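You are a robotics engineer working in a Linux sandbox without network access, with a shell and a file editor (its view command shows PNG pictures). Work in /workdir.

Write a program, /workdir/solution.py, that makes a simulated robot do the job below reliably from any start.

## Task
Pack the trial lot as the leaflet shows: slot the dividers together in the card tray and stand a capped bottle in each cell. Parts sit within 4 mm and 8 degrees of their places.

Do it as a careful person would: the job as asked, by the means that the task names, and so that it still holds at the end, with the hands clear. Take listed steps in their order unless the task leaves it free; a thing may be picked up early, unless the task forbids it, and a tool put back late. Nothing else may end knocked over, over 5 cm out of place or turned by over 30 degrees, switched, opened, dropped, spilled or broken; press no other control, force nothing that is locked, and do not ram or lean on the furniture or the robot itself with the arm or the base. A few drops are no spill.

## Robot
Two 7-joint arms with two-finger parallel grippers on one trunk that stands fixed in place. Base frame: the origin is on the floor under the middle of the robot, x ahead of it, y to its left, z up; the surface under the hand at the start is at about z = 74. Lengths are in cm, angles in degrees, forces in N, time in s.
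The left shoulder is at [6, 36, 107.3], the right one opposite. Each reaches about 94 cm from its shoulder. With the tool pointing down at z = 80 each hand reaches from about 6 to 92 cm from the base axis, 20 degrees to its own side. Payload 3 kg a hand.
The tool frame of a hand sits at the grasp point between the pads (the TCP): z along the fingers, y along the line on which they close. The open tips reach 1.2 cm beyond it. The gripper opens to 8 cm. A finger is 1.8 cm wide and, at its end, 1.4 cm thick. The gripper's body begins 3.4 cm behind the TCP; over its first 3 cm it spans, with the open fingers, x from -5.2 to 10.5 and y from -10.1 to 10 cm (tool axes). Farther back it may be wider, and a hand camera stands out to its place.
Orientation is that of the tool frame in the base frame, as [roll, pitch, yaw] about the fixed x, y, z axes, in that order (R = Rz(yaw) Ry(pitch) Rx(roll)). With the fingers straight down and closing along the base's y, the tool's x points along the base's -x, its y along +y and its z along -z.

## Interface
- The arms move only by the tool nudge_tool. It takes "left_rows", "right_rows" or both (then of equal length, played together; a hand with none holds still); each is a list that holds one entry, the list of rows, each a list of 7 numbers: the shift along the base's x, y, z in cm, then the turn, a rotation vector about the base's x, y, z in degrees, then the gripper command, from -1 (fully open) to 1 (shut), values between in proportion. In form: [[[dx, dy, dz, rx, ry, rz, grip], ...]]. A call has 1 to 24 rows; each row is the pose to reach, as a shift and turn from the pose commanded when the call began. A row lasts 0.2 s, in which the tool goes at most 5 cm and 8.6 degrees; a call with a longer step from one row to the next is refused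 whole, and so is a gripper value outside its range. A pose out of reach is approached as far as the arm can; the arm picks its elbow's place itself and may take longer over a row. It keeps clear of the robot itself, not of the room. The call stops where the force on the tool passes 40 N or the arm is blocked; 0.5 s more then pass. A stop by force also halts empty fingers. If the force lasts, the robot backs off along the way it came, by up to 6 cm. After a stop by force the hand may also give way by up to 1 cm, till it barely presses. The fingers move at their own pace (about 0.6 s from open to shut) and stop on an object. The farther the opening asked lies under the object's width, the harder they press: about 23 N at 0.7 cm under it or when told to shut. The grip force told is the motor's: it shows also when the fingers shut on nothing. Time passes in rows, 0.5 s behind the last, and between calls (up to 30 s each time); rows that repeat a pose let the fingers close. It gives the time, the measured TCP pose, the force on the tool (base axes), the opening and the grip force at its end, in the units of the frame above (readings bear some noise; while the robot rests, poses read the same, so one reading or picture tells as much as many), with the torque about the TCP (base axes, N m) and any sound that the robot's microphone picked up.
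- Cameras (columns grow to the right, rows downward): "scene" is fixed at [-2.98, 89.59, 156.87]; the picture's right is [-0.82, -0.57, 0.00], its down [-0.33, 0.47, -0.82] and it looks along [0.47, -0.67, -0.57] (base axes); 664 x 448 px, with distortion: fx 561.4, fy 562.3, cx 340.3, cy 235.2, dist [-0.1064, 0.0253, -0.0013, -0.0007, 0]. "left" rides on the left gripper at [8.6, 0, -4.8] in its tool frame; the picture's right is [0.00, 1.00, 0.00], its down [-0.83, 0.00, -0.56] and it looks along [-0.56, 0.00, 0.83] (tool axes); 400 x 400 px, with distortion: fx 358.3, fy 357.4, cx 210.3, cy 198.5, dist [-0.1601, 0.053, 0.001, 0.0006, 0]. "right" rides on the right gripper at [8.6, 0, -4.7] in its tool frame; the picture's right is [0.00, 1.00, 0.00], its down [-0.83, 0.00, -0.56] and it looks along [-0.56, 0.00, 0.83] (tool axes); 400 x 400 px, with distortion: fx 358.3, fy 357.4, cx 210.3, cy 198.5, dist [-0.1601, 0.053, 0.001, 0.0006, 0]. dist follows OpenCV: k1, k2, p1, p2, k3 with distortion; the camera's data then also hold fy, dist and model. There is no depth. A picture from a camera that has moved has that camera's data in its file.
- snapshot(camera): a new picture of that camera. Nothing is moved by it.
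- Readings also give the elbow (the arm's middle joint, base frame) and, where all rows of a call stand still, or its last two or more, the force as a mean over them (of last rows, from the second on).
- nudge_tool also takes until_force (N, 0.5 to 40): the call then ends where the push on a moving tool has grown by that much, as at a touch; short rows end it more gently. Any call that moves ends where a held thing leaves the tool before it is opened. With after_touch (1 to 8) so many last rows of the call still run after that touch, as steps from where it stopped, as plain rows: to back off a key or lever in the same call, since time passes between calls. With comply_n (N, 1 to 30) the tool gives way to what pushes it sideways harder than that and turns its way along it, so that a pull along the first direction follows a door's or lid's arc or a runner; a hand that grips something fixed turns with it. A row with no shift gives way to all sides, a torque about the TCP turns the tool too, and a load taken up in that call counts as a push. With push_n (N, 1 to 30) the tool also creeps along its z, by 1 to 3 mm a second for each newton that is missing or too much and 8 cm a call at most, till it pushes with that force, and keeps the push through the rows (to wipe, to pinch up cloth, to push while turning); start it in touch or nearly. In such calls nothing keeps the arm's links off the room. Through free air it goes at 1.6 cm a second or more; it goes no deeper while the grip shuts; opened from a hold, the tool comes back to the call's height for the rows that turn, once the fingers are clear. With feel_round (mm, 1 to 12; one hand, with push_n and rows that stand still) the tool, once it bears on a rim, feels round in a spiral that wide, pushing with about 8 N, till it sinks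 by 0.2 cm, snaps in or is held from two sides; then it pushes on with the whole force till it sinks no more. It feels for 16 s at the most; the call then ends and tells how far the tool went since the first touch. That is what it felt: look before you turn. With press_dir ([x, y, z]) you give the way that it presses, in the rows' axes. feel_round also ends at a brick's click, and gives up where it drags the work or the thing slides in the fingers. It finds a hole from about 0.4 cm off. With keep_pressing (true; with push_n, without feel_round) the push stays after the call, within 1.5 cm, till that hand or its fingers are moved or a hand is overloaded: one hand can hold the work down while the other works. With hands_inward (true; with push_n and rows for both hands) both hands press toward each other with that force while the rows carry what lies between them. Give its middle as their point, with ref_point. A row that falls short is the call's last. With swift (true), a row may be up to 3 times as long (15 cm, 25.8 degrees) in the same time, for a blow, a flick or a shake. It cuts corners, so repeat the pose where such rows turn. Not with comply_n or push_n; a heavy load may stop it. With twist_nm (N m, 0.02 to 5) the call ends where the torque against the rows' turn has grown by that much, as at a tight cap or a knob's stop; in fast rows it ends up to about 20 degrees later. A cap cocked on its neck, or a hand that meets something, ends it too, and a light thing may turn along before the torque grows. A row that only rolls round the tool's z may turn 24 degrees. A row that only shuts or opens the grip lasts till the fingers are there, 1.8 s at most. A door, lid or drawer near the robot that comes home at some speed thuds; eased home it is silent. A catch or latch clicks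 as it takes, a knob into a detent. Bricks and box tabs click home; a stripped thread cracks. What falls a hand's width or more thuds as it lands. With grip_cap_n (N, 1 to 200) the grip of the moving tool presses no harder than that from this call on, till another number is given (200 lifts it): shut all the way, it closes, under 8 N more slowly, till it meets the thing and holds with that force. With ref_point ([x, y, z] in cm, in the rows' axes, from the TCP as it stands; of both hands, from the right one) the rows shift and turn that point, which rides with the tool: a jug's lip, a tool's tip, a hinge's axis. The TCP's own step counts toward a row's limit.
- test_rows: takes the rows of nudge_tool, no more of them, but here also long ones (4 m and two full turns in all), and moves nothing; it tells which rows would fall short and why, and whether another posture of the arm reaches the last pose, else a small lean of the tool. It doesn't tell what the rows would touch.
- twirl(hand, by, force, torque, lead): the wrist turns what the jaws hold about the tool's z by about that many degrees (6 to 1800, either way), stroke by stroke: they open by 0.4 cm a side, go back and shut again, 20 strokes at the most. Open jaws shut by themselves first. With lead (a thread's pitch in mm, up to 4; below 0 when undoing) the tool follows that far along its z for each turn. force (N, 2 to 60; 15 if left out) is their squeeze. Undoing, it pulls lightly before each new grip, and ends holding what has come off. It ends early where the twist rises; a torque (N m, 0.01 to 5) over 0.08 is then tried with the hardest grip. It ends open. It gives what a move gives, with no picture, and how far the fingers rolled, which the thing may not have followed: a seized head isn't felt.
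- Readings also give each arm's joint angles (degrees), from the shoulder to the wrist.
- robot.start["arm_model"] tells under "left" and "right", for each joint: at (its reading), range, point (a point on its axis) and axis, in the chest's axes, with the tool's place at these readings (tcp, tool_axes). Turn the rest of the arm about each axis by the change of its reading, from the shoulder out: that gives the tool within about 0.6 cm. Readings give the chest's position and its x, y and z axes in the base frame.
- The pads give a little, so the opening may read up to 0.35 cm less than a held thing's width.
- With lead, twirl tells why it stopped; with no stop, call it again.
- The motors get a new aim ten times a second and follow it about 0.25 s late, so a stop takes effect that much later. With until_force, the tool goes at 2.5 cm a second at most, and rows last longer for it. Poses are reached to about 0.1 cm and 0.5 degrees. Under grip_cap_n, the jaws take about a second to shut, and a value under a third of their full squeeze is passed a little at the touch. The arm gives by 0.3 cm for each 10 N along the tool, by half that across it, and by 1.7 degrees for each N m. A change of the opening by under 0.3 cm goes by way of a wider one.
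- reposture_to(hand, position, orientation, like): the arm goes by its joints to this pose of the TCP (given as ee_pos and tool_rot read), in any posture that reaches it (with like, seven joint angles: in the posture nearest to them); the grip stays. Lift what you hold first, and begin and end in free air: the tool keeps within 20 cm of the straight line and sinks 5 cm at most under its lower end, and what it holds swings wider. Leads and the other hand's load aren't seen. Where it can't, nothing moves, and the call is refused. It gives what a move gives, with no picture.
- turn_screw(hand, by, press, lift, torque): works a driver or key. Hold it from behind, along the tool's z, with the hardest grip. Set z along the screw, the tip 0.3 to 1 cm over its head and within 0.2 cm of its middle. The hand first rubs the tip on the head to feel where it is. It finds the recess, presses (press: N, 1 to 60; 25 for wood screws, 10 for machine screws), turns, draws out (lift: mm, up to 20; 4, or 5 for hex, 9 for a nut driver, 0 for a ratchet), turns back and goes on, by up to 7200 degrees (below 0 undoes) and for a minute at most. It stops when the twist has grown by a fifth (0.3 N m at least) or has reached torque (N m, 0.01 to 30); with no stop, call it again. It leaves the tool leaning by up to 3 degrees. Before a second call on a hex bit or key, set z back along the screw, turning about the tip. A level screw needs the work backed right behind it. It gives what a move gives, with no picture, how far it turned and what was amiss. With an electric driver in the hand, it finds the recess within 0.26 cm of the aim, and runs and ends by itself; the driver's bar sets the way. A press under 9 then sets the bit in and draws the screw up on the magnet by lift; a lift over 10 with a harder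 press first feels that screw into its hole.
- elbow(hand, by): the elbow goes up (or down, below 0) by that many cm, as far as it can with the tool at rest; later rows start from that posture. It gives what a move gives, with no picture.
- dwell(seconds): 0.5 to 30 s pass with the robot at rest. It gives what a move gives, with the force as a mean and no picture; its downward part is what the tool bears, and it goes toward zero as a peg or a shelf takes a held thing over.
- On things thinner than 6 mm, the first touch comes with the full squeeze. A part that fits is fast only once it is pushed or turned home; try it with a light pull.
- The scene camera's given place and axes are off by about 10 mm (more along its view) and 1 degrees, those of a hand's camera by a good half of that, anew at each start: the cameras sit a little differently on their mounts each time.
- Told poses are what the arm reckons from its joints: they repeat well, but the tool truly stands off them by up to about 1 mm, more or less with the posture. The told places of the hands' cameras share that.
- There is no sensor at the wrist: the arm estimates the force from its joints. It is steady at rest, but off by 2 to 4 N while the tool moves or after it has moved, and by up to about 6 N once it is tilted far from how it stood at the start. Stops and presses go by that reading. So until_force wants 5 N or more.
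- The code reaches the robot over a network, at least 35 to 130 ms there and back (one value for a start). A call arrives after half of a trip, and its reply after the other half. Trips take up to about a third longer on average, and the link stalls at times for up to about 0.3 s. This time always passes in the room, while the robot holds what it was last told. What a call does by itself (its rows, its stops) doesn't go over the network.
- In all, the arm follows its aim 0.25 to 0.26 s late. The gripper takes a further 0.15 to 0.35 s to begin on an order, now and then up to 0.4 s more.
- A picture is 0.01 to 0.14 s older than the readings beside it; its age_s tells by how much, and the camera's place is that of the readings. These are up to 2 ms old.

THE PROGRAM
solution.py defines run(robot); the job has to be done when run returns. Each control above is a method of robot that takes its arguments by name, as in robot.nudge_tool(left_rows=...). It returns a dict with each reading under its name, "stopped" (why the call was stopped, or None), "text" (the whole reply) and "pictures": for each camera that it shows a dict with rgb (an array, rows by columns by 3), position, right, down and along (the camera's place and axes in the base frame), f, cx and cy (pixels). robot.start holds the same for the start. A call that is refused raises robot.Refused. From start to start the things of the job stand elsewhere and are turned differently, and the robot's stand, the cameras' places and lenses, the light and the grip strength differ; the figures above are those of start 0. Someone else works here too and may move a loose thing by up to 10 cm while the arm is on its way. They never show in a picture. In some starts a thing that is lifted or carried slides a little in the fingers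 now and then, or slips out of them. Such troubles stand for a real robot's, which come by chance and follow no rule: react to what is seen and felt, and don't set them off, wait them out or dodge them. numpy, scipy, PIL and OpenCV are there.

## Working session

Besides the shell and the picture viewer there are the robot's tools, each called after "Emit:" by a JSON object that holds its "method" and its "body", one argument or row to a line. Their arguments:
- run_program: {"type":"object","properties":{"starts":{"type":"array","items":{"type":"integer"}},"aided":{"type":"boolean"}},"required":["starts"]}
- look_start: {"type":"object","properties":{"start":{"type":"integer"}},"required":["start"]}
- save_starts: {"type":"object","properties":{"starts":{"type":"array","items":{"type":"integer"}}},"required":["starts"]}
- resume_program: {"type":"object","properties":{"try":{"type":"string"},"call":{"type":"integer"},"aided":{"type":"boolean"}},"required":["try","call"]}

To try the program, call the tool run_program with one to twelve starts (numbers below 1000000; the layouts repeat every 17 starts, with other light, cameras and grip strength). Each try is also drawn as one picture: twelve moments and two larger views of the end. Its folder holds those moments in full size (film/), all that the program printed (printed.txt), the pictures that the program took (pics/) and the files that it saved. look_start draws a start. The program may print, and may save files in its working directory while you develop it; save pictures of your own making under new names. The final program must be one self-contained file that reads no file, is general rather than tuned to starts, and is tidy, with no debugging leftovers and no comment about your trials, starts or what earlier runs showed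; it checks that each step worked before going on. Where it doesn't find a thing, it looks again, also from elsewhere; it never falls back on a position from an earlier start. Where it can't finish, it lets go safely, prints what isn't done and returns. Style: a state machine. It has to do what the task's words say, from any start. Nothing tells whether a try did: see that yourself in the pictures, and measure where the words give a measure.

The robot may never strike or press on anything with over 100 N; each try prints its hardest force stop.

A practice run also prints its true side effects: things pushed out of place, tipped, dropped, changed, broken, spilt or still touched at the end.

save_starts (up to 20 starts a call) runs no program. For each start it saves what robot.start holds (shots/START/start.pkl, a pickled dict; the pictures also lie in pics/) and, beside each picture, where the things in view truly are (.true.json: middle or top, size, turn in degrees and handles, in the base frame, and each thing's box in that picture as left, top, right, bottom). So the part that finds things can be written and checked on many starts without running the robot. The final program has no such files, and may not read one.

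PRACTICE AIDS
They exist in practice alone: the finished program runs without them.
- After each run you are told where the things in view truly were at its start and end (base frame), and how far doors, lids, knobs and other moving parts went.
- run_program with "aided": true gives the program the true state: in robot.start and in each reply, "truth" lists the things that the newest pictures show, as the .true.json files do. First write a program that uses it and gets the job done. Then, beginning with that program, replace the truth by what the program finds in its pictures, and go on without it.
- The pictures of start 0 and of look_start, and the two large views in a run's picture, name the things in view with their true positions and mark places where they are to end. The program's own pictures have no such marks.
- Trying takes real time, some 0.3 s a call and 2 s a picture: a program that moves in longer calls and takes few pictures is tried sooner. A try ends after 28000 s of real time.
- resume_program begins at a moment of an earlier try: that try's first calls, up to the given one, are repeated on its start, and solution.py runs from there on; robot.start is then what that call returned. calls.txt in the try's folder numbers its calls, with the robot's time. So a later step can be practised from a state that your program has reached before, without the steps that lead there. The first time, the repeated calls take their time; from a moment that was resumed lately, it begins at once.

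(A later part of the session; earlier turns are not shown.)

```bash
cd /workdir && sed -n 560,1111p job.py
```

```text
        obstacles = bench.obstacles(but=part)
        for rank, spot in enumerate(self.free_spots(part)[:6] if any(picks.values()) else []):
            for yaw in range(0, 360, 45):
                frames = Part(BOTTLE, posed(spot + 2.35 * UP, yaw, 90)).frames()[::15]
                onward = [hold[0] for hand in bench.hands
                          for holds in self.holds(hand, frames, RIGHTING_GRIPS[:1], obstacles).values() for hold in holds]
                for hand in bench.hands if onward else []:
                    pairs = self.pairings(hand, part, picks[hand], self.holds(hand, frames, picks[hand], obstacles))
                    ways += [(cost + min(onward) + 3 * rank, transfer) for cost, transfer in pairs]
        return ways

    def way_there(self, hand, aim, opening):
        """A clear path that the arm can follow from where it is to a hold; None if there is none."""
        path = self.bench.route(hand, hand.aim, backed(aim, 10), opening)
        self.bench.make_room_for(hand)
        return path + [aim] if path and hand.can_follow(path + [aim]) else None

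    def first_workable(self, ways):
        """The cheapest of the transfers whose whole path is clear and that the arm can follow."""
        refused = []
        for _, transfer in sorted(ways, key=lambda way: way[0]):
            hand, pick, place = transfer.hand, transfer.pick, transfer.place
            mark = np.r_[100 * hand.side, pick, place]
            if any(np.abs(mark[:len(other)] - other).max() < 8 for other in refused):
                continue
            there = self.way_there(hand, pick, transfer.grip.opening)
            onward = there and self.bench.route(hand, pick, raised(place, CARRY), transfer.grip.width, transfer.load)
            if onward and hand.can_follow([*there, *onward, place, *retreat(place)]):
                return transfer
            note('  refused', hand.name, pick.round(0), place.round(0), bool(there), bool(onward))  #DEV
            refused.append(mark if there else mark[:7])
            if len(refused) > 80:
                break
        return None

    def shove_lengths(self, part, way):
        """How far a lying bottle may be slid that way along its axis, as (cost, length); cheap if it can then be gripped."""
        bench, lengths = self.bench, []
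        obstacles = bench.obstacles(but=part)
        ahead = (obstacles - part.pose.place) @ posed(yaw=bearing(way)).axes
        in_line = ahead[(ahead[:, 0] > 0) & (np.hypot(ahead[:, 1], ahead[:, 2]) < 1.8), 0]
        for length in (4, 7, 10, 14, 18, 23):
            goal = Part(BOTTLE, Pose(part.pose.place + length * way, part.pose.axes))
            if length + 5.5 > in_line.min(initial=99) or bench.off_table(goal.pose.place) > max(2, bench.off_table(part.pose.place)):
                break
            ways_on = sum(len(self.holds(hand, goal.frames(), LIFTING_GRIPS, obstacles)) for hand in bench.hands)
            lengths.append((length + 100 / (0.25 + ways_on), length))
        return lengths

    def shove(self, part):
        """A stroke of the shut fingers along a lying bottle's axis that frees it, as (hand, first aim, last aim)."""
        bench, strokes = self.bench, []
        obstacles, everything = bench.obstacles(but=part), bench.obstacles()
        for way in (heading(bearing(part.pose.axes[:, 2]) + turn) for turn in (0, 180)):
            lengths = self.shove_lengths(part, way)
            for hand, yaw, tilt in itertools.product(bench.hands, range(0, 360, 30), (0, 20, -20, 32, -32, 45, 60)):
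                tool = posed(part.pose.place + 0.3 * UP, bearing(way) + yaw, tilt + 180)
                starts = (hand.aim_for(Pose(tool.place - gap * way, tool.axes)) for gap in (6.5, 7.5, 8.5))
                start = next((aim for aim in starts if clearance(aim, 0.0, everything) > 0.4), None)
                for cost, length in lengths if start is not None else []:
                    aims = between(start, shifted(start, (length + 0.7) * way), 2.5, 90) + [raised(start, CARRY), start]
                    gap = min(min(hand.spare_reach(aim), clearance(aim, 0.0, obstacles)) for aim in aims)
                    if gap < 0.2:
                        break
                    strokes.append((cost + abs(tilt) / 6 + (yaw % 90) / 6 + 10 * max(0.0, 1.5 - gap), hand, start, aims[-3]))
        for _, hand, start, end in sorted(strokes, key=lambda stroke: stroke[0])[:30]:
            there = bench.route(hand, hand.aim, shifted(start, 6 * UP), 0.0)
            bench.make_room_for(hand)
            if there and hand.can_follow([*there, start, end, raised(end, CARRY)]):
                return hand, start, end
        return None

    def drag(self, in_reach, body, cards, others):
        """The least slide of a thing towards the robot that brings it into reach, as (hand, aim, shift), or None.

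        The thing's surface is the points body, it may be pinched by one of the cards, and the others stay put."""
        bench, room = self.bench, KDTree(others[:, :2])
        slides = itertools.product((2.0, 3.0, 3.8, 4.5, 5.5, 7.0), (0, 20, -20, 40, -40))
        for distance, turn in [] if in_reach(np.zeros(3)) else slides:
            shift, pinches = -distance * heading(turn), []
            if room.query((body + shift)[:, :2])[0].min() < 0.8 or not in_reach(shift + 0.4 * heading(turn)):
                continue
            obstacles = np.vstack([others - share * shift for share in (0, 0.5, 1)] + [part.skin for part in bench.packed()])
            for hand, card in itertools.product(bench.hands, cards):
                holds = self.holds(hand, card.frames(), card.kind.grips, obstacles)
                pinches += [(grip.cost + cost - card.pose.place @ shift, hand, aim)
                            for grip in holds for cost, _, aim in holds[grip]]
            for _, hand, aim in sorted(pinches, key=lambda pinch: pinch[0])[:10]:
                if self.way_there(hand, aim, 2.2):
                    return hand, aim, shift
        return None

    def tray_drag(self):
        bench = self.bench

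        def in_reach(shift):
            tray = Pose(shift) * bench.tray
            return all(seat.filled or any(self.seat_holds(hand, seat, tray) for hand in bench.hands) for seat in bench.seats)

        walls = [Part(DIVIDERS["short"], bench.tray * wall) for wall in TRAY_WALLS]
        return self.drag(in_reach, bench.tray(TRAY_SKIN), walls, np.vstack([bench.leaflet] + [part.skin for part in bench.parts]))

    def stand_drag(self):
        bench, dividers = self.bench, self.bench.stocked()

        def in_reach(shift):
            moved = [Part(part.kind, Pose(shift) * part.pose) for part in dividers]
            return np.linalg.norm(shift) < 4.2 and all(
                any(self.holds(hand, part.frames(), part.kind.grips[:1], bench.leaflet) for hand in bench.hands) for part in moved)

        others = np.vstack([bench.leaflet, bench.tray(TRAY_SKIN)] + [part.skin for part in bench.loose(BOTTLE)])
        return dividers and self.drag(in_reach, np.vstack([part.skin for part in dividers]), dividers, others)


# ---------------------------------------------------------------- the state machine

class Job:
    """Each state is a method that does one step, checks it, and returns the next state."""

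    def __init__(self, robot):
        self.robot, self.bench = robot, Bench(robot)
        self.planner = Planner(self.bench)
        self.views, self.heaps = [], []
        self.transfer = self.stroke = None
        self.surveys = self.searches = self.drags = self.setbacks = self.moves = 0
        self.sought = 0         # how many missing bottles the whole table has been searched for
        self.trouble = None

    def run(self):
        state = self.survey
        while state:
            note_state(self, state)  #DEV
            try:
                state = state()
            except Lost:
                state = self.setback(self.find_lost, "parts keep slipping from the fingers")
            except (Blocked, self.robot.Refused):
                note_exception()  #DEV
                state = self.setback(self.back_off, "the arm keeps being blocked")

    def setback(self, state, trouble):
        self.setbacks += 1
        note('SETBACK', state.__name__, trouble)  #DEV
        return state if self.setbacks <= 30 else self.give_up(trouble)

    def give_up(self, trouble):
        self.trouble = self.trouble or trouble
        return self.finish

    def overview(self):
        """Views of the whole table from high above; each call takes them from somewhat different places."""
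        views, shift = [], (0, 5, -4)[self.surveys % 3]
        self.surveys += 1
        stations = [(45, 48, 20), (45, 27, 20), (45, 7, 20), (66, 7, -4), (66, 27, -4), (66, 48, -4)]
        for hand in self.bench.hands:
            aims = [np.array([x + shift, hand.side * (y + shift), 111, 0, tilt, 0], float) for x, y, tilt in stations]
            views += self.bench.look_from(hand, aims)
        return views

    # ---- getting to know the table

    def survey(self):
        bench = self.bench
        for hand in bench.hands:
            hand.move(raised(hand.aim, ALOFT), hand.rest)
        self.views += self.overview()
        for hand in bench.hands:
            hand.camera.balance([view for view in self.views if view.camera is hand.camera])
        bench.leaflet = find_leaflet(self.views, margin=3.0)
        self.heaps = card_heaps(self.views, 3)
        note('leaflet', len(bench.leaflet), bench.leaflet[[0, -1]].round(1).tolist() if len(bench.leaflet) else None, 'heaps', [h[:2].tolist() for h in self.heaps])  #DEV
        return self.survey if not len(bench.leaflet) and self.surveys < 2 else self.calibrate

    def calibrate(self):
        """Finds the tray with each hand's camera, and from several views of it the error of that camera's mount."""
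        bench = self.bench
        for hand in bench.hands[::-1]:
            places = sorted(self.heaps[:2], key=lambda heap: abs(heap[1])) + self.heaps[2:]
            if not any(self.calibrate_on(hand, place) for place in ([bench.tray.place] if bench.tray else places)):
                return self.survey if self.surveys < 3 else self.give_up("the tray was not found")
        bench.seats = leaflet_seats(bench.tray)
        bench.footholds += list(bench.tray(TRAY_SOLID))
        return self.find_parts

    def calibrate_on(self, hand, place):
        bench, camera, outline, sigma = self.bench, hand.camera, card_outline(TRAY_EDGES), (1, 1, 0, 0, 0, 2)
        camera.mount = np.zeros(6)
        views = bench.look_at(np.r_[place[:2], RIM], 33, 1, hand)
        guesses = [search(view, TRAY_EDGES[::2], CARD, place, 8, RIM + rise, np.arange(0, 180, 2))[0]
                   for view in views for rise in np.arange(-3.6, 3.7, 1.2)]
        score, pose = max(guesses, key=lambda guess: guess[0], default=(0, None))
        note('tray guess', hand.name, round(float(score), 2), pose and pose.place.round(1))  #DEV
        if score < 0.55:
            return False
        tray = posed(views[0].at_height(views[0].project([pose.place]), RIM)[0], pose.yaw)
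        camera.mount[:3] = (tray.place - pose.place) @ views[0].eye.axes
        tray = fit(views, outline, tray, sigma, (8, 6, 4, 3), camera).pose
        facing = hand.facing(tray.place)
        aims = [bench.viewpoint(hand, tray.place + side * heading(facing + 90), 28, facing) for side in (-9, 9)]
        around = [bench.viewpoint(hand, tray.place, 26, facing + turn * hand.side) for turn in range(100, -181, -10)]
        around = [aim for aim in around if aim is not None]
        aims += [around[k] for k in np.unique(np.linspace(0, len(around) - 1, 4).round().astype(int)) if around]
        for view in bench.look_from(hand, aims):
            views.append(view)
            tray = fit(views, outline, tray, sigma, (14, 10, 7, 5, 3), camera).pose
        earlier = [view for view in self.views if view.camera is camera]
        result = fit(views + earlier, outline, tray, sigma, (4, 3, 2, 2), camera)
        note('calibrated', hand.name, len(views), round(float(result.share), 2), camera.mount[:3].round(2), np.degrees(camera.mount[3:]).round(2), true_error('tray', result.pose))  #DEV
        if len(views) < 4 or not result.good(0.6, 500):
            return False
        bench.tray = result.pose
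        self.views += views
        return True

    def find_parts(self):
        bench = self.bench
        leaflet = find_leaflet(self.views, margin=1.0)
        bench.leaflet = leaflet if len(leaflet) else bench.leaflet
        places = [heap for heap in card_heaps(self.views, 4) if not bench.over_tray(heap)]
        if not bench.stand and not any(bench.find_dividers(place) for place in places[:2]):
            if self.surveys >= 3:
                return self.give_up("the dividers were not found")
            self.views = self.overview()
            return self.find_parts
        bench.watch_bottles(self.views)
        note('leaflet', len(bench.leaflet), bench.leaflet[[0, -1]].round(1).tolist() if len(bench.leaflet) else None, 'bottles', len(bench.loose(BOTTLE)))  #DEV
        if bench.missing() > 0 and self.surveys < 2:
            self.views += self.overview()
            return self.find_parts
        bench.footholds += list(bench.leaflet[bench.leaflet[:, 2] < TABLE + 1])
        self.views = []
        return self.draw_near

    def draw_near(self):
        """Where a seat or a divider is out of reach, slides the tray or the stand the least way that helps."""
        bench = self.bench
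        drag = self.drags < 4 and (self.planner.tray_drag() or self.planner.stand_drag())
        if not drag:
            return self.choose
        hand, aim, shift = drag
        note('shift', shift.round(1), hand.name, aim.round(1))  #DEV
        self.drags += 1
        hand.open(2.2)
        bench.travel(hand, backed(aim, 10))
        if hand.feel_to(aim, step=0.8) < 0.5:
            hand.open(0.0)
            hand.feel_to(shifted(aim, shift), force=20)
            hand.open(2.2)
        hand.move(*retreat(hand.aim), step=2.5)
        if not bench.over_tray(aim[:3], 1.0):
            bench.find_dividers(bench.stand.place + shift)
        return self.check_tray

    # ---- moving one part

    def choose(self):
        """Plans the next move: into the first empty seat if that can be done, else one that helps towards it."""
        bench, planner = self.bench, self.planner
        seat = next((seat for seat in bench.seats if not seat.filled), None)
        on_tray = [part for part in bench.loose(BOTTLE) if bench.over_tray(part.pose.place)]
        if seat is None:
            return self.inspect
        if bench.missing() > self.sought:
            return self.search_again
        self.sought = min(self.sought, bench.missing())
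        self.moves += 1
        if self.moves > 70:
            return self.give_up("too many tries were needed")
        self.transfer = None if on_tray else planner.first_workable(planner.ways_to_seat(seat))
        bottles = on_tray or [part for part in bench.loose(BOTTLE) if seat.kind is BOTTLE or planner.crowds(part.pose.place, seat)]
< truncated lines 271-273 >
...st_workable(planner.ways_to_stand(part, seat))
        fallen = [part for part in bottles if not part.upright]
        for part in fallen:
            self.transfer = self.transfer or planner.first_workable(planner.ways_to_lay(part))
        if self.transfer:
            t = self.transfer; note('PLAN', bench.seats.index(seat), t.hand.name, t.part.kind.name, 'seat' if t.seat else 'aside-stand' if t.goal.lean < 9 else 'aside-lay', t.grip.tool.place.round(1), t.pick.round(1).tolist(), t.place.round(1).tolist())  #DEV
            return self.approach
        for part in fallen:
            self.stroke = planner.shove(part)
            if self.stroke:
                note('PLAN shove', self.stroke[0].name, self.stroke[1].round(1).tolist(), self.stroke[2].round(1).tolist())  #DEV
                bench.parts.remove(part)
                return self.shove
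        return self.search_again

    def approach(self):
        """Looks at the part from above and again from close by, so that it is known to be still."""
        bench, transfer = self.bench, self.transfer
        hand, part = transfer.hand, transfer.part
        hand.open(transfer.grip.opening)
        bench.travel(hand, backed(transfer.pick, 10))
        if not self.sight(hand.look(), share=0.45, tolerance=1.5):
            return self.setback(self.find_moved, "a part is not where it was seen")
        hand.move(backed(transfer.pick, 4), step=2.0)
        if not self.sight(hand.look(), share=0.25, tolerance=0.35):
            return self.setback(self.find_moved, "a part is not where it was seen")
        if clearance(transfer.pick, transfer.grip.opening, bench.obstacles(but=part)) < 0.02:
            hand.move(backed(transfer.pick, 10))
            return self.setback(self.choose, "there is no room for the fingers")
        return self.grasp

    def sight(self, view, share, tolerance):
        """Whether the view shows the part within that tolerance of where it was. A good view also refines its pose."""
        transfer, part = self.transfer, self.transfer.part
        if part.kind is BOTTLE:
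            self.bench.watch_standing([view], but=part)
            outline = bottle_outline(with_body=not self.bench.over_tray(part.pose.place))
            sigma = (0.5, 0.5, 0.08, 1.5, 1.5, 0) if part.upright else (0.1, 0.5, 0.5, 4, 1.5, 0)
        else:
            outline, sigma = card_outline(DIVIDER_EDGES[part.kind.name]), (0.04, 0.2, 0, 0, 0, 0.5)
        fits = [fit([view], outline, part.pose, sigma, reaches) for reaches in ((8, 5, 3, 2, 2), (18, 12, 8, 5, 3, 2, 2))]
        best = max(fits, key=lambda result: result.share)
        origin = best.pose * part.pose.inverse() * transfer.origin
        wrong_colour = part.kind is BOTTLE and bottle_colours([view], best.pose)[1] < 0.5
        note('  sight', [round(float(f.share), 2) for f in fits], wrong_colour, (best.pose.place - part.pose.place).round(2), round(best.pose.lean, 1), true_error(part.kind.name, best.pose))  #DEV
        if not best.good(share, 12) or wrong_colour or apart(origin(transfer.grip.tool.place), transfer.pick) > tolerance:
            return False
        if tolerance > 1:
            part.pose, transfer.origin = best.pose, origin
        return True

    def grasp(self):
        bench, transfer = self.bench, self.transfer
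        hand, part, grip = transfer.hand, transfer.part, transfer.grip
        if hand.feel_to(transfer.pick, force=8.0, step=0.5) > 0.45 or not hand.shut(grip.width):
            note('  no grip', hand.opening, (hand.aim - transfer.pick).round(2))  #DEV
            hand.open(grip.opening)
            return self.setback(self.find_moved, "a part cannot be gripped")
        note('  gripped', hand.opening, (hand.aim - transfer.pick).round(2))  #DEV
        transfer.held = Pose(hand.pose.inverse()(part.pose.place) * (1, 0, 1), transfer.held.axes)
        bench.parts.remove(part)
        return self.lift

    def lift(self):
        transfer, hand = self.transfer, self.transfer.hand
        if self.bench.over_tray(transfer.origin.place) and transfer.part.kind is BOTTLE and transfer.origin.lean < 70:
            hand.feel_to(shifted(hand.aim, 3 * transfer.origin.axes[:, 2]))
        hand.move(raised(hand.aim, CARRY), step=1.5)
        if transfer.part.kind is BOTTLE:
            self.check_hold(hand.look(), (0.2, 0.08, 0.5, 0, 1.5, 0))
        return self.carry

    def check_hold(self, view, sigma):
        """Measures how the bottle sits in the fingers: it may lean, or have slid."""
        transfer, tool = self.transfer, self.transfer.hand.pose
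        held = tool * transfer.held
        fits = [fit([view], bottle_outline(), Pose(held.place - slide * UP, held.axes), sigma, (12, 8, 5, 3, 2, 2))
                for slide in (0, 0.7)]
        best = max(fits, key=lambda result: result.share)
        d = held.inverse() * best.pose; note('  hold', [round(float(f.share), 2) for f in fits], d.place.round(2), round(d.lean, 1), true_error('bottle', best.pose))  #DEV
        if best.good(0.6, 30):
            transfer.held = tool.inverse() * best.pose

    def check_pads(self, view):
        """Measures how far to the side the fingers hold the divider, as this same camera sees the tray."""
        transfer, tool = self.transfer, self.transfer.hand.pose
        result = fit([view], pad_outline, tool, (0, 0.15, 0, 0, 0, 0), (6, 4, 3))
        note('  pads', round(float(result.share), 2), tool.inverse()(result.pose.place).round(2))  #DEV
        if result.good(0.6, 8):
            transfer.held.place[1] = tool.inverse()(result.pose.place)[1]

    def carry(self):
        """Brings the part over its goal, and there measures the tray again."""
        bench, transfer = self.bench, self.transfer
        hand, kind = transfer.hand, transfer.part.kind
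        bench.travel(hand, raised(transfer.place, CARRY), transfer.load, step=3.0)
        if transfer.seat:
            view, in_tray = hand.look(), bench.tray.inverse() * transfer.goal
            if kind is BOTTLE:
                self.check_hold(view, (0.02, 0, 0.5, 0, 0.2, 0))
            else:
                self.check_pads(view)
            if not bench.fit_tray([view], Part(kind, hand.pose * transfer.held)):
                return self.setback(self.put_back, "the tray is not where it was seen")
            transfer.goal = bench.tray * in_tray
        return self.lower

    def lower(self):
        """Lowers the part by touch. Where it stands on an edge, it is lifted and tried again a little aside.

        A divider that misses its seat may have turned in the fingers, so it is first squared up in its stand."""
        transfer, hand, seat = self.transfer, self.transfer.hand, self.transfer.seat
        divider, entry = transfer.part.kind is not BOTTLE, seat or transfer
        place = shifted(transfer.place, self.bench.tray.axes[:, :2] @ ENTRY_SHIFTS[entry.misses % len(ENTRY_SHIFTS)])
        hand.move(shifted(place, 8.0 * UP), step=2.0)
        note('  entry', (hand.aim - place).round(2), true_error(transfer.part.kind.name, hand.pose * transfer.held))  #DEV
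        short = hand.feel_to(shifted(place, -0.15 * UP))
        if (seat or divider) and 0.5 < short < 3.5:
            short = hand.feel_to(shifted(place, -0.15 * UP), force=14.0, step=0.3)
        note('  lowered', round(short, 2), (hand.aim - place).round(2))  #DEV
        if short < 2.0:
            return self.release
        hand.move(raised(hand.aim, CARRY), step=1.5)
        entry.misses += 1
        if seat and divider or entry.misses % len(ENTRY_SHIFTS) == 0:
            return self.setback(self.put_back, "a part does not go into its place")
        return self.carry

    def release(self):
        bench, transfer = self.bench, self.transfer
        hand, part, grip = transfer.hand, transfer.part, transfer.grip
        part.pose = Pose(np.r_[(hand.pose * transfer.held).place[:2], transfer.goal.place[2]], transfer.goal.axes)
        bench.parts.append(part)
        hand.open(grip.width + 1.2 if transfer.seat else grip.opening)
        hand.move(*retreat(hand.aim), step=2.5)
        if transfer.seat:
            return self.check_seat
        if part in bench.stocked():
            bench.find_dividers(bench.stand.place)
        return self.check_tray if transfer.goal is transfer.origin else self.choose

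    def check_seat(self):
        """Sees that the part sits in its seat. One that doesn't counts as loose, and is picked up again."""
        bench, transfer = self.bench, self.transfer
        hand, part, seat = transfer.hand, transfer.part, transfer.seat
        views = [hand.look()]
        if part.kind is not BOTTLE:
            sides = [shifted(hand.aim, side * heading(hand.aim[3] + 90)) for side in (-7, 7)]
            views += itertools.islice(bench.look_from(hand, sorted(sides, key=lambda aim: apart(aim, hand.shoulder))), 1)
        if not bench.fit_tray(views):
            bench.find_tray()
        pose = bench.sitting(seat, views)
        if not bench.well_seated(seat, pose):
            pose = bench.sitting(seat, bench.look_at(bench.tray(seat.pose.place), 24, 2, hand))
        if bench.well_seated(seat, pose):
            seat.filled, self.searches = True, 0
            bench.parts.remove(part)
            return self.choose
        if pose:
            part.pose = pose
            return self.setback(self.choose, "a part does not sit right")
        bench.parts.remove(part)
        return self.setback(self.find_lost, "a part is not in its seat")

    # ---- setbacks

    def shove(self):
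        """Slides a lying bottle out of a tight place with the shut fingers, and looks where it has got to."""
        bench, (hand, start, end) = self.bench, self.stroke
        hand.open(0.0)
        bench.travel(hand, shifted(start, 6 * UP))
        if hand.feel_to(start, step=0.5) < 0.6:
            hand.feel_to(end, force=8.0, step=0.5)
            hand.move(shifted(hand.aim, 0.5 * heading(bearing(start - end))))
        self.look_round(hand, hand.aim[:3] + 6 * heading(bearing(end - start)))
        return self.choose

    def put_back(self):
        """Sets the held part down where it was picked up."""
        transfer = self.transfer
        if transfer.goal is transfer.origin:
            return self.give_up("a part could be neither seated nor put back")
        self.planner.failed.append(transfer.place)
        transfer.seat, transfer.misses, transfer.goal = None, 0, transfer.origin
        return self.carry

    def back_off(self):
        """After a blocked move: goes up, and takes up the work again from what is known."""
        for hand in self.bench.hands:
            if hand.aim[2] < CARRY - 1:
                hand.move(raised(hand.aim, CARRY), step=1.5)
        if any(hand.holding for hand in self.bench.hands):
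            return self.put_back
        if self.transfer:
            self.planner.failed.append(self.transfer.pick)
        if not self.bench.seats:
            return self.survey
        return self.find_parts if self.views else self.check_tray

    def look_round(self, hand, place):
        """Lets the bottles round a place come to rest, and looks where they are."""
        bench = self.bench
        hand.move(raised(hand.aim, CARRY), step=2.5)
        hand.open(8.0)
        self.robot.dwell(seconds=2.0)
        bench.watch_bottles(bench.look_at(np.r_[place[:2], TABLE + 4], 38, 3, hand))

    def find_moved(self):
        """Looks from higher up for a part that was not where it had been seen."""
        bench, hand, part = self.bench, self.transfer.hand, self.transfer.part
        self.planner.failed.append(self.transfer.pick)
        hand.move(backed(self.transfer.pick, 10), step=2.0)
        if part.kind is BOTTLE:
            bench.parts.remove(part)
            self.look_round(hand, part.pose.place)
        elif not bench.over_tray(part.pose.place):
            bench.find_dividers(bench.stand.place)
        return self.check_tray if bench.over_tray(part.pose.place) else self.choose

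    def find_lost(self):
        """Looks for a dropped part round the place where it fell."""
        place = self.transfer.hand.aim[:3]
        self.look_round(self.transfer.hand, place)
        return self.check_tray if self.bench.over_tray(place, 14) else self.choose

    def check_tray(self):
        """Looks at the whole tray: where it stands, which seats hold a bottle, and whether one lies on it."""
        bench = self.bench
        views = bench.find_tray()
        if not views:
            return self.give_up("the tray was lost from sight")
        for seat in bench.seats:
            if seat.kind is BOTTLE and not seat.filled:
                seat.filled = bench.well_seated(seat, bench.sitting(seat, views))
        bench.parts = [part for part in bench.parts if part.kind is not BOTTLE or not bench.over_tray(part.pose.place)]
        bench.watch_bottles(views)
        return self.draw_near

    def search_again(self):
        """A bottle is missing, or no part can be brought to the next seat: looks over the whole table once more."""
        self.searches, self.sought = self.searches + 1, self.bench.missing()
        if self.searches > 4:
            return self.give_up("no part for the next seat was found within reach")
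        self.bench.parts = [part for part in self.bench.parts if part.upright]
        self.bench.watch_bottles(self.overview())
        return self.check_tray

    # ---- the end

    def inspect(self):
        """Sees that every cell still holds its bottle, looking closer where the view of the whole leaves a doubt."""
        bench = self.bench
        views = bench.find_tray()
        for seat in bench.seats:
            if seat.kind is BOTTLE and not bench.well_seated(seat, bench.sitting(seat, views)):
                seat.filled = bench.well_seated(seat, bench.sitting(seat, bench.look_at(bench.tray(seat.pose.place), 24, 2)))
        if all(seat.filled for seat in bench.seats):
            return self.finish
        return self.setback(self.check_tray, "a bottle does not sit right")

    def finish(self):
        """Sets down whatever is still held, clears the hands away, and tells what is not done."""
        for hand in self.bench.hands:
            for step in (self.let_go, self.bench.park):
                with contextlib.suppress(Lost, Blocked, self.robot.Refused):
                    step(hand)
        missing = [seat.kind.name for seat in self.bench.seats if not seat.filled]
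        if self.trouble:
            print(f"Not done, as {self.trouble}. Still to be packed: {', '.join(missing) or 'everything'}.")
        else:
            print("The five dividers and twelve bottles are in the tray.")

    def let_go(self, hand):
        if hand.holding:
            hand.feel_to(shifted(hand.aim, (TABLE + 2 - hand.aim[2]) * UP))
            hand.open(self.transfer.grip.opening)


def run(robot):
    Job(robot).run()
```

```bash
cd /workdir && cat build.py && cat devhead.py && python3 build.py dev && wc -l solution.py && cat tmp/mc_full.txt
```

```text
import sys,re
mode=sys.argv[1]; v=open('vis.py').read(); j=open('job.py').read().split('\n',1)[1]
if mode=='final':
    s='\n'.join(l for l in (v+j).split('\n') if not l.rstrip().endswith('#DEV'))
else:
    head=open('devhead.py').read()
    s=v+'\n'+head+j.replace("    Job(robot).run()","    job = _S['job'] = Job(Recorder(robot))\n    try: job.run()\n    except Exception: note_exception(); raise\n    finally: note('END real', round(time.time()-_S['t0']), 'cpu', round(time.process_time()), 'setbacks', job.setbacks, 'trouble', job.trouble)")
    for extra in sys.argv[2:]: s+='\n'+(open(extra).read() if extra.endswith('.py') else extra)+'\n'
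open('solution.py','w').write(s); compile(s,'solution.py','exec'); print(len(s.split('\n')),'lines')
import pickle, time, traceback, os
import io
np.set_printoptions(suppress=True)
_LOG = open('log.txt', 'w'); _S = dict(truth=None, clock=0, n=0, calls=0, t0=time.time(), state='')
def note(*a):
    if a[0] == 'STATE': _S['state'] = a[1]
    _LOG.write(f"{_S['clock']:6.1f} " + ' '.join(map(str, a)) + '\n'); _LOG.flush()
class _P(pickle.Pickler):
    def persistent_id(s, o):
        if isinstance(o, type) and o.__module__ == __name__: return 'class ' + o.__name__
        if isinstance(o, Recorder): return 'robot'
        if isinstance(o, View): return 'view'
        if isinstance(o, Kind): return 'kind ' + o.name
        if isinstance(o, np.ndarray) and o.nbytes > 200000: return 'view'
_ST = open('states.pkl', 'wb')
def note_state(job, state):
    note('STATE', state.__name__)
    b = io.BytesIO(); _P(b).dump(job); pickle.dump((_S['calls'], _S['clock'], state.__name__, b.getvalue()), _ST); _ST.flush()
def note_exception(): note(traceback.format_exc()[-700:])
def note_reading(hand):
    r = hand.reading
    extra = [l[:140] for l in r['text'].split('\n') if l and not l.startswith(('left_', 'right_', 'chest', 'clock', 'left joints', 'right joints', 'truth'))]
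    if extra: note('    TEXT', hand.name, hand.aim.round(1), r[hand.name + '_wrist_force'], hand.opening, extra)
def note_view(): note('    pic', _S['n'])
def _near(name, place):
    c = [t for t in _S['truth'] or [] if name in t['name']]
    return min(c, key=lambda t: np.linalg.norm(np.array(t['centre']) - place)) if c else None
def true_error(name, pose):
    place = pose(np.array([0, 0, {'tray': -3.15, 'bottle': 0}.get(name, -2.9)]))
    t = _near(name, place)
    if t is None: return ''
    return f"<err {(place - t['centre']).round(2)} " + (f"tilt {t['tilt']}>" if name == 'bottle' else f"{(pose.yaw - t['yaw'] + 90) % 180 - 90:.1f}>")
def true_seat(seat):
    t = _near('tray', np.zeros(3))
    if t is None: return ''
    out = []
    for yaw in (t['yaw'], t['yaw'] + 180):
        g = posed(np.array(t['centre']) + [0, 0, 3.15], yaw) * seat.pose
        c = g([0, 0, 0 if seat.kind.name == 'bottle' else -2.9]); b = _near(seat.kind.name, c)
        if b: out.append((abs(wrapped(yaw - _S['job'].bench.tray.yaw)), f"<true {(b['centre'] - c).round(2)} tilt {b['tilt']}>"))
    return min(out)[1] if out else ''
class Recorder:
    def __init__(s, robot):
        s.r = robot; s.Refused = robot.Refused; s.start = robot.start; s.last = robot.start; s.tape = open('tape.pkl', 'wb')
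        _S['truth'] = robot.start.get('truth'); pickle.dump(dict(robot.start), s.tape)
    def __getattr__(s, name):
        def call(**kw):
            try: r = getattr(s.r, name)(**kw)
            except s.Refused as e:
                pickle.dump((name, kw, 'Refused: ' + str(e)), s.tape); _S['calls'] += 1; note('    REFUSED', name, str(e)[:200]); raise
            pickle.dump((name, kw, dict(r)), s.tape); s.tape.flush(); _S['calls'] += 1
            if r.get('truth'): _S['truth'] = r['truth']
            if 'clock' in r: _S['clock'] = r['clock']
            if name == 'snapshot': _S['n'] += 1
            if name == 'test_rows' and 'every row' not in r['text']: note('    test_rows', r['text'][:260].replace('\n', ' '))
            return r
        return call
1678 lines
1677 solution.py
36 search_again ['stand shift 3.8'] stand shift 3.8 tray [73.2 -3.5] -19 stand [76.6 27.1] -108 seat 2 left [[70.0, 29.0], [73.0, 28.0], [77.0, 27.0]] 0s
```

Emit:
{"method": "run_program", "body": {
  "starts": [2,9,10,3,6,8,14,15],
  "aided": true
}}

```text
start 2: the program ran to its end; ended at 728 s after 488 calls; force stops 0; side effects: none; picture: runs/013_start2/film.png
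truly, at the start (base frame, cm): card tray middle [80.8, 5.2, 77.4], turned -89.0 degrees; short divider middle [63.8, 30.9, 77.7], turned -82.0 degrees; short divider middle [67.3, 31.4, 77.7], turned -82.0 degrees; short divider middle [70.9, 31.9, 77.7], turned -82.0 degrees; long divider middle [74.5, 32.4, 77.7], turned -82.0 degrees; long divider middle [78.0, 32.9, 77.7], turned -82.0 degrees; capped bottle middle [86.4, -15.4, 78.4], turned 55.0 degrees; capped bottle middle [54.1, -39.1, 78.4], turned 151.0 degrees; capped bottle middle [74.7, -30.5, 78.4], turned -26.0 degrees; capped bottle middle [52.4, -11.1, 78.4], turned 164.0 degrees; capped bottle middle [83.4, -38.4, 78.4], turned 142.0 degrees; capped bottle middle [65.0, -48.4, 78.4], turned -88.0 degrees; capped bottle middle [63.9, -7.1, 78.6], turned -103.0 degrees; capped bottle middle [73.3, -22.8, 78.4], turned 75.0 degrees; capped bottle middle [67.4, -39.8, 78.4], turned 146.0 degrees; capped bottle middle [64.2, 5.3, 78.6], turned -20.0 degrees
truly, at the end (base frame, cm): card tray middle [78.0, 5.4, 77.4], turned -89.0 degrees; short divider middle [78.1, 0.2, 77.5], turned -178.0 degrees; short divider middle [78.0, 5.4, 77.5], turned 1.0 degrees; short divider middle [77.8, 10.6, 77.5], turned 1.0 degrees; long divider middle [75.4, 5.4, 77.5], turned -89.0 degrees; long divider middle [80.6, 5.5, 77.5], turned -89.0 degrees; capped bottle middle [78.2, 2.9, 79.0], turned 78.0 degrees; capped bottle middle [83.3, 2.9, 79.0], turned 174.0 degrees; capped bottle middle [72.8, 2.8, 79.0], turned -26.0 degrees; capped bottle middle [83.1, 13.3, 79.0], turned -173.0 degrees; capped bottle middle [72.7, 13.2, 79.0], turned 165.0 degrees; capped bottle middle [83.5, -2.2, 79.0], turned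 -66.0 degrees; capped bottle middle [78.0, 7.9, 79.0], turned -103.0 degrees; capped bottle middle [72.9, -2.5, 79.0], turned 76.0 degrees; capped bottle middle [72.7, 8.0, 79.0], turned 169.0 degrees; capped bottle middle [77.8, 13.3, 79.0], turned -20.0 degrees
The five dividers and twelve bottles are in the tray.

start 9: the program ran to its end; ended at 661 s after 427 calls; force stops 0; side effects: none; picture: runs/013_start9/film.png
truly, at the start (base frame, cm): card tray middle [57.1, 11.6, 77.4], turned 89.0 degrees; short divider middle [58.4, 43.9, 77.7], turned -94.0 degrees; short divider middle [62.0, 43.6, 77.7], turned -94.0 degrees; short divider middle [65.6, 43.4, 77.7], turned -94.0 degrees; long divider middle [69.2, 43.2, 77.7], turned -94.0 degrees; long divider middle [72.8, 42.9, 77.7], turned -94.0 degrees; capped bottle middle [42.1, -9.1, 78.4], turned 128.0 degrees; capped bottle middle [43.4, 10.2, 78.5], turned 12.0 degrees; capped bottle middle [50.8, -34.8, 78.4], turned -1.0 degrees; capped bottle middle [81.1, -26.6, 78.4], turned 155.0 degrees; capped bottle middle [71.5, -21.1, 78.4], turned 26.0 degrees; capped bottle middle [42.3, -17.2, 78.4], turned -165.0 degrees; capped bottle middle [75.6, 19.0, 78.4], turned -162.0 degrees; capped bottle middle [51.0, -16.8, 78.4], turned 35.0 degrees; capped bottle middle [67.3, -33.7, 78.4], turned 85.0 degrees; capped bottle middle [78.6, -7.9, 78.4], turned -46.0 degrees
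truly, at the end (base frame, cm): card tray middle [57.4, 11.6, 77.4], turned 89.0 degrees; short divider middle [57.5, 16.9, 77.5], turned -1.0 degrees; short divider middle [57.4, 11.7, 77.5], turned -1.0 degrees; short divider middle [57.3, 6.3, 77.5], turned -1.0 degrees; long divider middle [54.8, 11.7, 77.5], turned -91.0 degrees; long divider middle [60.1, 11.6, 77.5], turned -91.0 degrees; capped bottle middle [57.6, 19.4, 79.0], turned 151.0 degrees; capped bottle middle [52.3, 19.4, 79.0], turned 12.0 degrees; capped bottle middle [57.5, 9.1, 79.0], turned 22.0 degrees; capped bottle middle [62.7, 9.1, 79.0], turned 155.0 degrees; capped bottle middle [62.7, 3.7, 79.0], turned 26.0 degrees; capped bottle middle [52.3, 14.4, 79.0], turned -165.0 degrees; capped bottle middle [62.8, 19.3, 79.0], turned -162.0 degrees; capped bottle middle [52.2, 3.8, 79.0], turned 35.0 degrees; capped bottle middle [57.5, 14.3, 79.0], turned 107.0 degrees; capped bottle middle [62.8, 14.3, 79.0], turned -24.0 degrees
The five dividers and twelve bottles are in the tray.

start 10: the program ran to its end; ended at 767 s after 493 calls; force stops 0; side effects: none; picture: runs/013_start10/film.png
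truly, at the start (base frame, cm): card tray middle [63.0, 6.4, 77.4], turned 93.0 degrees; short divider middle [47.5, 30.8, 77.7], turned -63.0 degrees; short divider middle [50.7, 32.4, 77.7], turned -63.0 degrees; short divider middle [53.9, 34.1, 77.7], turned -63.0 degrees; long divider middle [57.1, 35.7, 77.7], turned -63.0 degrees; long divider middle [60.4, 37.3, 77.7], turned -63.0 degrees; capped bottle middle [40.1, 14.3, 78.4], turned -120.0 degrees; capped bottle middle [55.0, -23.8, 78.4], turned 132.0 degrees; capped bottle middle [45.6, -23.2, 78.4], turned 32.0 degrees; capped bottle middle [77.1, -4.1, 78.4], turned -77.0 degrees; capped bottle middle [65.1, -19.2, 78.4], turned -22.0 degrees; capped bottle middle [48.7, -0.2, 78.6], turned -76.0 degrees; capped bottle middle [54.7, -13.1, 78.5], turned 91.0 degrees; capped bottle middle [89.0, -18.4, 78.4], turned 101.0 degrees; capped bottle middle [64.1, -29.9, 78.4], turned 94.0 degrees; capped bottle middle [44.9, -13.2, 78.4], turned 68.0 degrees
truly, at the end (base frame, cm): card tray middle [63.6, 6.5, 77.4], turned 93.0 degrees; short divider middle [63.9, 1.3, 77.5], turned 3.0 degrees; short divider middle [63.6, 6.6, 77.5], turned 3.0 degrees; short divider middle [63.4, 11.7, 77.5], turned 3.0 degrees; long divider middle [61.0, 6.4, 77.5], turned -87.0 degrees; long divider middle [66.3, 6.7, 77.5], turned -87.0 degrees; capped bottle middle [58.1, 14.0, 79.0], turned -120.0 degrees; capped bottle middle [63.4, 9.1, 79.0], turned 131.0 degrees; capped bottle middle [58.6, 3.8, 79.0], turned 33.0 degrees; capped bottle middle [68.8, 9.6, 79.0], turned -54.0 degrees; capped bottle middle [69.1, 4.2, 79.0], turned -22.0 degrees; capped bottle middle [63.3, 14.2, 79.0], turned -76.0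 degrees; capped bottle middle [58.7, -1.6, 79.0], turned 91.0 degrees; capped bottle middle [68.5, 14.6, 79.0], turned 101.0 degrees; capped bottle middle [64.1, -1.2, 79.0], turned 98.0 degrees; capped bottle middle [58.3, 9.0, 79.0], turned 68.0 degrees
The five dividers and twelve bottles are in the tray.

start 3: the program ran to its end; ended at 1290 s after 832 calls; force stops 0; side effects: none; picture: runs/013_start3/film.png
truly, at the start (base frame, cm): card tray middle [78.4, 2.6, 77.4], turned -178.0 degrees; short divider middle [69.6, 23.5, 77.7], turned -88.0 degrees; short divider middle [73.2, 23.6, 77.7], turned -88.0 degrees; short divider middle [76.8, 23.7, 77.7], turned -88.0 degrees; long divider middle [80.4, 23.9, 77.7], turned -88.0 degrees; long divider middle [84.0, 24.0, 77.7], turned -88.0 degrees; capped bottle middle [56.9, 7.5, 78.6], turned 17.0 degrees; capped bottle middle [52.8, -55.9, 78.4], turned 167.0 degrees; capped bottle middle [60.9, -21.7, 78.6], turned -155.0 degrees; capped bottle middle [69.2, -39.1, 78.4], turned -139.0 degrees; capped bottle middle [90.3, -47.6, 78.4], turned -75.0 degrees; capped bottle middle [55.9, -29.4, 78.4], turned 152.0 degrees; capped bottle middle [74.0, -12.5, 78.6], turned 179.0 degrees; capped bottle middle [59.4, -9.6, 78.6], turned -162.0 degrees; capped bottle middle [73.9, -23.2, 78.5], turned 10.0 degrees; capped bottle middle [80.7, -31.9, 78.4], turned -83.0 degrees
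truly, at the end (base frame, cm): card tray middle [75.1, 3.9, 77.4], turned -178.0 degrees; short divider middle [69.9, 3.8, 77.5], turned -88.0 degrees; short divider middle [75.2, 4.0, 77.5], turned -88.0 degrees; short divider middle [80.4, 4.1, 77.5], turned -88.0 degrees; long divider middle [75.1, 6.6, 77.5], turned 2.0 degrees; long divider middle [75.3, 1.4, 77.5], turned 2.0 degrees; capped bottle middle [77.7, 9.2, 79.0], turned 17.0 degrees; capped bottle middle [67.3, 9.0, 79.0], turned -148.0 degrees; capped bottle middle [78.1, -1.1, 79.0], turned -136.0 degrees; capped bottle middle [67.4, -1.4, 79.0], turned 136.0 degrees; capped bottle middle [83.1, 4.3, 79.0], turned -30.0 degrees; capped bottle middle [72.8, -1.3, 79.0], turned -116.0 degrees; capped bottle middle [72.4, 9.2, 79.0], turned 179.0 degrees; capped bottle middle [82.9, 9.6, 79.0], turned -167.0 degrees; capped bottle middle [83.3, -0.9, 79.0], turned 177.0 degrees; capped bottle middle [72.7, 3.9, 79.0], turned -59.0 degrees
The five dividers and twelve bottles are in the tray.

start 6: the program ran to its end; ended at 706 s after 431 calls; force stops 0; side effects: none; picture: runs/013_start6/film.png
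truly, at the start (base frame, cm): card tray middle [47.8, 17.7, 77.4], turned 172.0 degrees; short divider middle [53.9, 42.4, 77.7], turned -86.0 degrees; short divider middle [57.4, 42.7, 77.7], turned -86.0 degrees; short divider middle [61.0, 43.0, 77.7], turned -86.0 degrees; long divider middle [64.6, 43.2, 77.7], turned -86.0 degrees; long divider middle [68.2, 43.5, 77.7], turned -86.0 degrees; capped bottle middle [40.7, -32.1, 78.4], turned 20.0 degrees; capped bottle middle [36.6, 0.9, 78.4], turned -50.0 degrees; capped bottle middle [49.4, -35.5, 78.4], turned 62.0 degrees; capped bottle middle [45.9, -11.8, 78.4], turned 68.0 degrees; capped bottle middle [47.3, -22.0, 78.4], turned 179.0 degrees; capped bottle middle [40.6, -23.7, 78.4], turned 78.0 degrees; capped bottle middle [57.8, -37.9, 78.4], turned 58.0 degrees; capped bottle middle [56.2, -24.8, 78.4], turned -81.0 degrees; capped bottle middle [62.5, -14.1, 78.4], turned -26.0 degrees; capped bottle middle [72.3, 6.5, 78.4], turned -144.0 degrees
truly, at the end (base frame, cm): card tray middle [48.2, 17.8, 77.4], turned 172.0 degrees; short divider middle [43.1, 18.5, 77.5], turned -99.0 degrees; short divider middle [48.3, 17.8, 77.5], turned -99.0 degrees; short divider middle [53.5, 17.0, 77.5], turned -98.0 degrees; long divider middle [48.7, 20.4, 77.5], turned -8.0 degrees; long divider middle [47.9, 15.2, 77.5], turned -8.0 degrees; capped bottle middle [39.8, 13.8, 79.0], turned 20.0 degrees; capped bottle middle [55.3, 11.3, 79.0], turned -50.0 degrees; capped bottle middle [45.9, 18.2, 79.0], turned 62.0 degrees; capped bottle middle [41.4, 24.1, 79.0], turned 69.0 degrees; capped bottle middle [45.1, 13.0, 79.0], turned 180.0 degrees; capped bottle middle [40.7, 18.9, 79.0], turned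 78.0 degrees; capped bottle middle [46.7, 23.4, 79.0], turned 81.0 degrees; capped bottle middle [50.3, 12.2, 79.0], turned -81.0 degrees; capped bottle middle [51.1, 17.4, 79.0], turned -26.0 degrees; capped bottle middle [56.0, 16.5, 79.0], turned -143.0 degrees
The five dividers and twelve bottles are in the tray.

start 8: the program ran to its end; ended at 713 s after 468 calls; force stops 0; side effects: none; picture: runs/013_start8/film.png
truly, at the start (base frame, cm): card tray middle [60.8, 9.5, 77.4], turned -113.0 degrees; short divider middle [51.5, 33.8, 77.7], turned -57.0 degrees; short divider middle [54.5, 35.8, 77.7], turned -57.0 degrees; long divider middle [57.5, 37.7, 77.7], turned -57.0 degrees; long divider middle [60.5, 39.7, 77.7], turned -57.0 degrees; capped bottle middle [40.2, 11.8, 78.4], turned -82.0 degrees; capped bottle middle [45.3, -30.4, 78.4], turned 151.0 degrees; capped bottle middle [61.9, -28.1, 78.4], turned -88.0 degrees; capped bottle middle [48.9, -16.4, 78.4], turned 33.0 degrees; capped bottle middle [59.7, -20.2, 78.4], turned 155.0 degrees; capped bottle middle [51.9, -40.9, 78.4], turned 61.0 degrees; capped bottle middle [56.7, -10.1, 78.6], turned 176.0 degrees; capped bottle middle [42.4, -44.8, 78.4], turned 6.0 degrees; capped bottle middle [70.7, -39.4, 78.4], turned -23.0 degrees; capped bottle middle [76.9, -13.3, 78.4], turned 31.0 degrees; capped bottle middle [69.3, -28.2, 78.4], turned 0.0 degrees
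truly, at the end (base frame, cm): card tray middle [61.1, 9.3, 77.4], turned -113.0 degrees; short divider middle [59.1, 4.4, 77.5], turned -23.0 degrees; short divider middle [61.2, 9.2, 77.5], turned -23.0 degrees; short divider middle [63.3, 14.0, 77.5], turned -24.0 degrees; long divider middle [58.8, 10.3, 77.5], turned -113.0 degrees; long divider middle [63.6, 8.2, 77.5], turned -113.0 degrees; capped bottle middle [64.3, 16.3, 79.0], turned -81.0 degrees; capped bottle middle [53.3, 4.2, 79.0], turned 151.0 degrees; capped bottle middle [58.2, 2.1, 79.0], turned -88.0 degrees; capped bottle middle [59.4, 18.6, 79.0], turned 101.0 degrees; capped bottle middle [60.1, 6.9, 79.0], turned 132.0 degrees; capped bottle middle [57.5, 13.9, 79.0], turned 62.0 degrees; capped bottle middle [69.0, 14.3, 79.0], turned 176.0 degrees; capped bottle middle [55.4, 9.0, 79.0], turned 6.0 degrees; capped bottle middle [62.9, -0.1, 79.0], turned -23.0 degrees; capped bottle middle [67.1, 9.6, 79.0], turned 31.0 degrees
The five dividers and twelve bottles are in the tray.

start 14: the program ran to its end; ended at 714 s after 463 calls; force stops 0; side effects: none; picture: runs/013_start14/film.png
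truly, at the start (base frame, cm): card tray middle [58.9, -2.7, 77.4], turned -97.0 degrees; short divider middle [45.4, 25.2, 77.7], turned -54.0 degrees; short divider middle [48.4, 27.3, 77.7], turned -54.0 degrees; short divider middle [51.3, 29.4, 77.7], turned -54.0 degrees; long divider middle [54.2, 31.4, 77.7], turned -54.0 degrees; long divider middle [57.1, 33.5, 77.7], turned -54.0 degrees; capped bottle middle [40.2, -11.0, 78.4], turned -148.0 degrees; capped bottle middle [62.2, -26.8, 78.4], turned 64.0 degrees; capped bottle middle [45.0, -36.1, 78.4], turned 127.0 degrees; capped bottle middle [73.2, -54.3, 78.4], turned 73.0 degrees; capped bottle middle [45.8, -53.7, 78.4], turned 122.0 degrees; capped bottle middle [56.6, -37.4, 78.4], turned -179.0 degrees; capped bottle middle [75.9, -0.7, 78.4], turned 67.0 degrees; capped bottle middle [43.3, -19.6, 78.4], turned -29.0 degrees; capped bottle middle [53.8, -28.7, 78.4], turned 75.0 degrees; capped bottle middle [76.2, -8.7, 78.4], turned -169.0 degrees
truly, at the end (base frame, cm): card tray middle [59.0, -2.9, 77.4], turned -97.0 degrees; short divider middle [58.4, -8.1, 77.5], turned -7.0 degrees; short divider middle [59.1, -2.9, 77.5], turned -7.0 degrees; short divider middle [59.7, 2.3, 77.5], turned -7.0 degrees; long divider middle [56.5, -2.6, 77.5], turned -97.0 degrees; long divider middle [61.7, -3.2, 77.5], turned -97.0 degrees; capped bottle middle [54.9, 5.5, 79.0], turned -125.0 degrees; capped bottle middle [59.5, -0.3, 79.0], turned 65.0 degrees; capped bottle middle [53.7, -4.8, 79.0], turned 127.0 degrees; capped bottle middle [64.0, -6.0, 79.0], turned 96.0 degrees; capped bottle middle [53.1, -10.0, 79.0], turned 167.0 degrees; capped bottle middle [58.2, -10.7, 79.0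], turned -156.0 degrees; capped bottle middle [60.1, 4.8, 79.0], turned 44.0 degrees; capped bottle middle [54.2, 0.3, 79.0], turned -28.0 degrees; capped bottle middle [58.7, -5.4, 79.0], turned 75.0 degrees; capped bottle middle [65.3, 4.2, 79.0], turned -102.0 degrees
The five dividers and twelve bottles are in the tray.

start 15: the program ran to its end; ended at 752 s after 486 calls; force stops 0; side effects: none; picture: runs/013_start15/film.png
truly, at the start (base frame, cm): card tray middle [64.0, -10.0, 77.4], turned -90.0 degrees; short divider middle [48.8, 24.6, 77.7], turned -92.0 degrees; short divider middle [52.4, 24.5, 77.7], turned -92.0 degrees; short divider middle [56.0, 24.3, 77.7], turned -92.0 degrees; long divider middle [59.6, 24.2, 77.7], turned -92.0 degrees; long divider middle [63.2, 24.1, 77.7], turned -92.0 degrees; capped bottle middle [50.7, -9.9, 78.6], turned 23.0 degrees; capped bottle middle [49.4, -44.6, 78.4], turned -120.0 degrees; capped bottle middle [53.6, -30.9, 78.4], turned -172.0 degrees; capped bottle middle [79.0, 0.8, 78.5], turned -118.0 degrees; capped bottle middle [46.2, -32.5, 78.4], turned 167.0 degrees; capped bottle middle [65.9, -60.6, 78.4], turned -35.0 degrees; capped bottle middle [60.6, -36.9, 78.4], turned -173.0 degrees; capped bottle middle [87.5, -34.9, 78.4], turned -35.0 degrees; capped bottle middle [67.4, -29.1, 78.4], turned -118.0 degrees; capped bottle middle [51.1, -23.7, 78.6], turned -73.0 degrees
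truly, at the end (base frame, cm): card tray middle [64.3, -10.0, 77.4], turned -90.0 degrees; short divider middle [64.4, -15.2, 77.5], turned 179.0 degrees; short divider middle [64.4, -10.0, 77.5], turned 0.0 degrees; short divider middle [64.4, -4.8, 77.5], turned -1.0 degrees; long divider middle [61.8, -10.0, 77.5], turned -90.0 degrees; long divider middle [67.0, -10.1, 77.5], turned -90.0 degrees; capped bottle middle [59.3, -7.4, 79.0], turned 23.0 degrees; capped bottle middle [64.5, -12.6, 79.0], turned -98.0 degrees; capped bottle middle [59.2, -17.7, 79.0], turned 166.0 degrees; capped bottle middle [64.4, -2.3, 79.0], turned -119.0 degrees; capped bottle middle [64.4, -7.4, 79.0], turned -170.0 degrees; capped bottle middle [69.6, -17.8, 79.0], turned -35.0 degrees; capped bottle middle [64.5, -18.0, 79.0], turned -150.0 degrees; capped bottle middle [59.3, -2.1, 79.0], turned -37.0 degrees; capped bottle middle [69.7, -12.6, 79.0], turned -118.0 degrees; capped bottle middle [59.1, -12.6, 79.0], turned -73.0 degrees
The five dividers and twelve bottles are in the tray.
```

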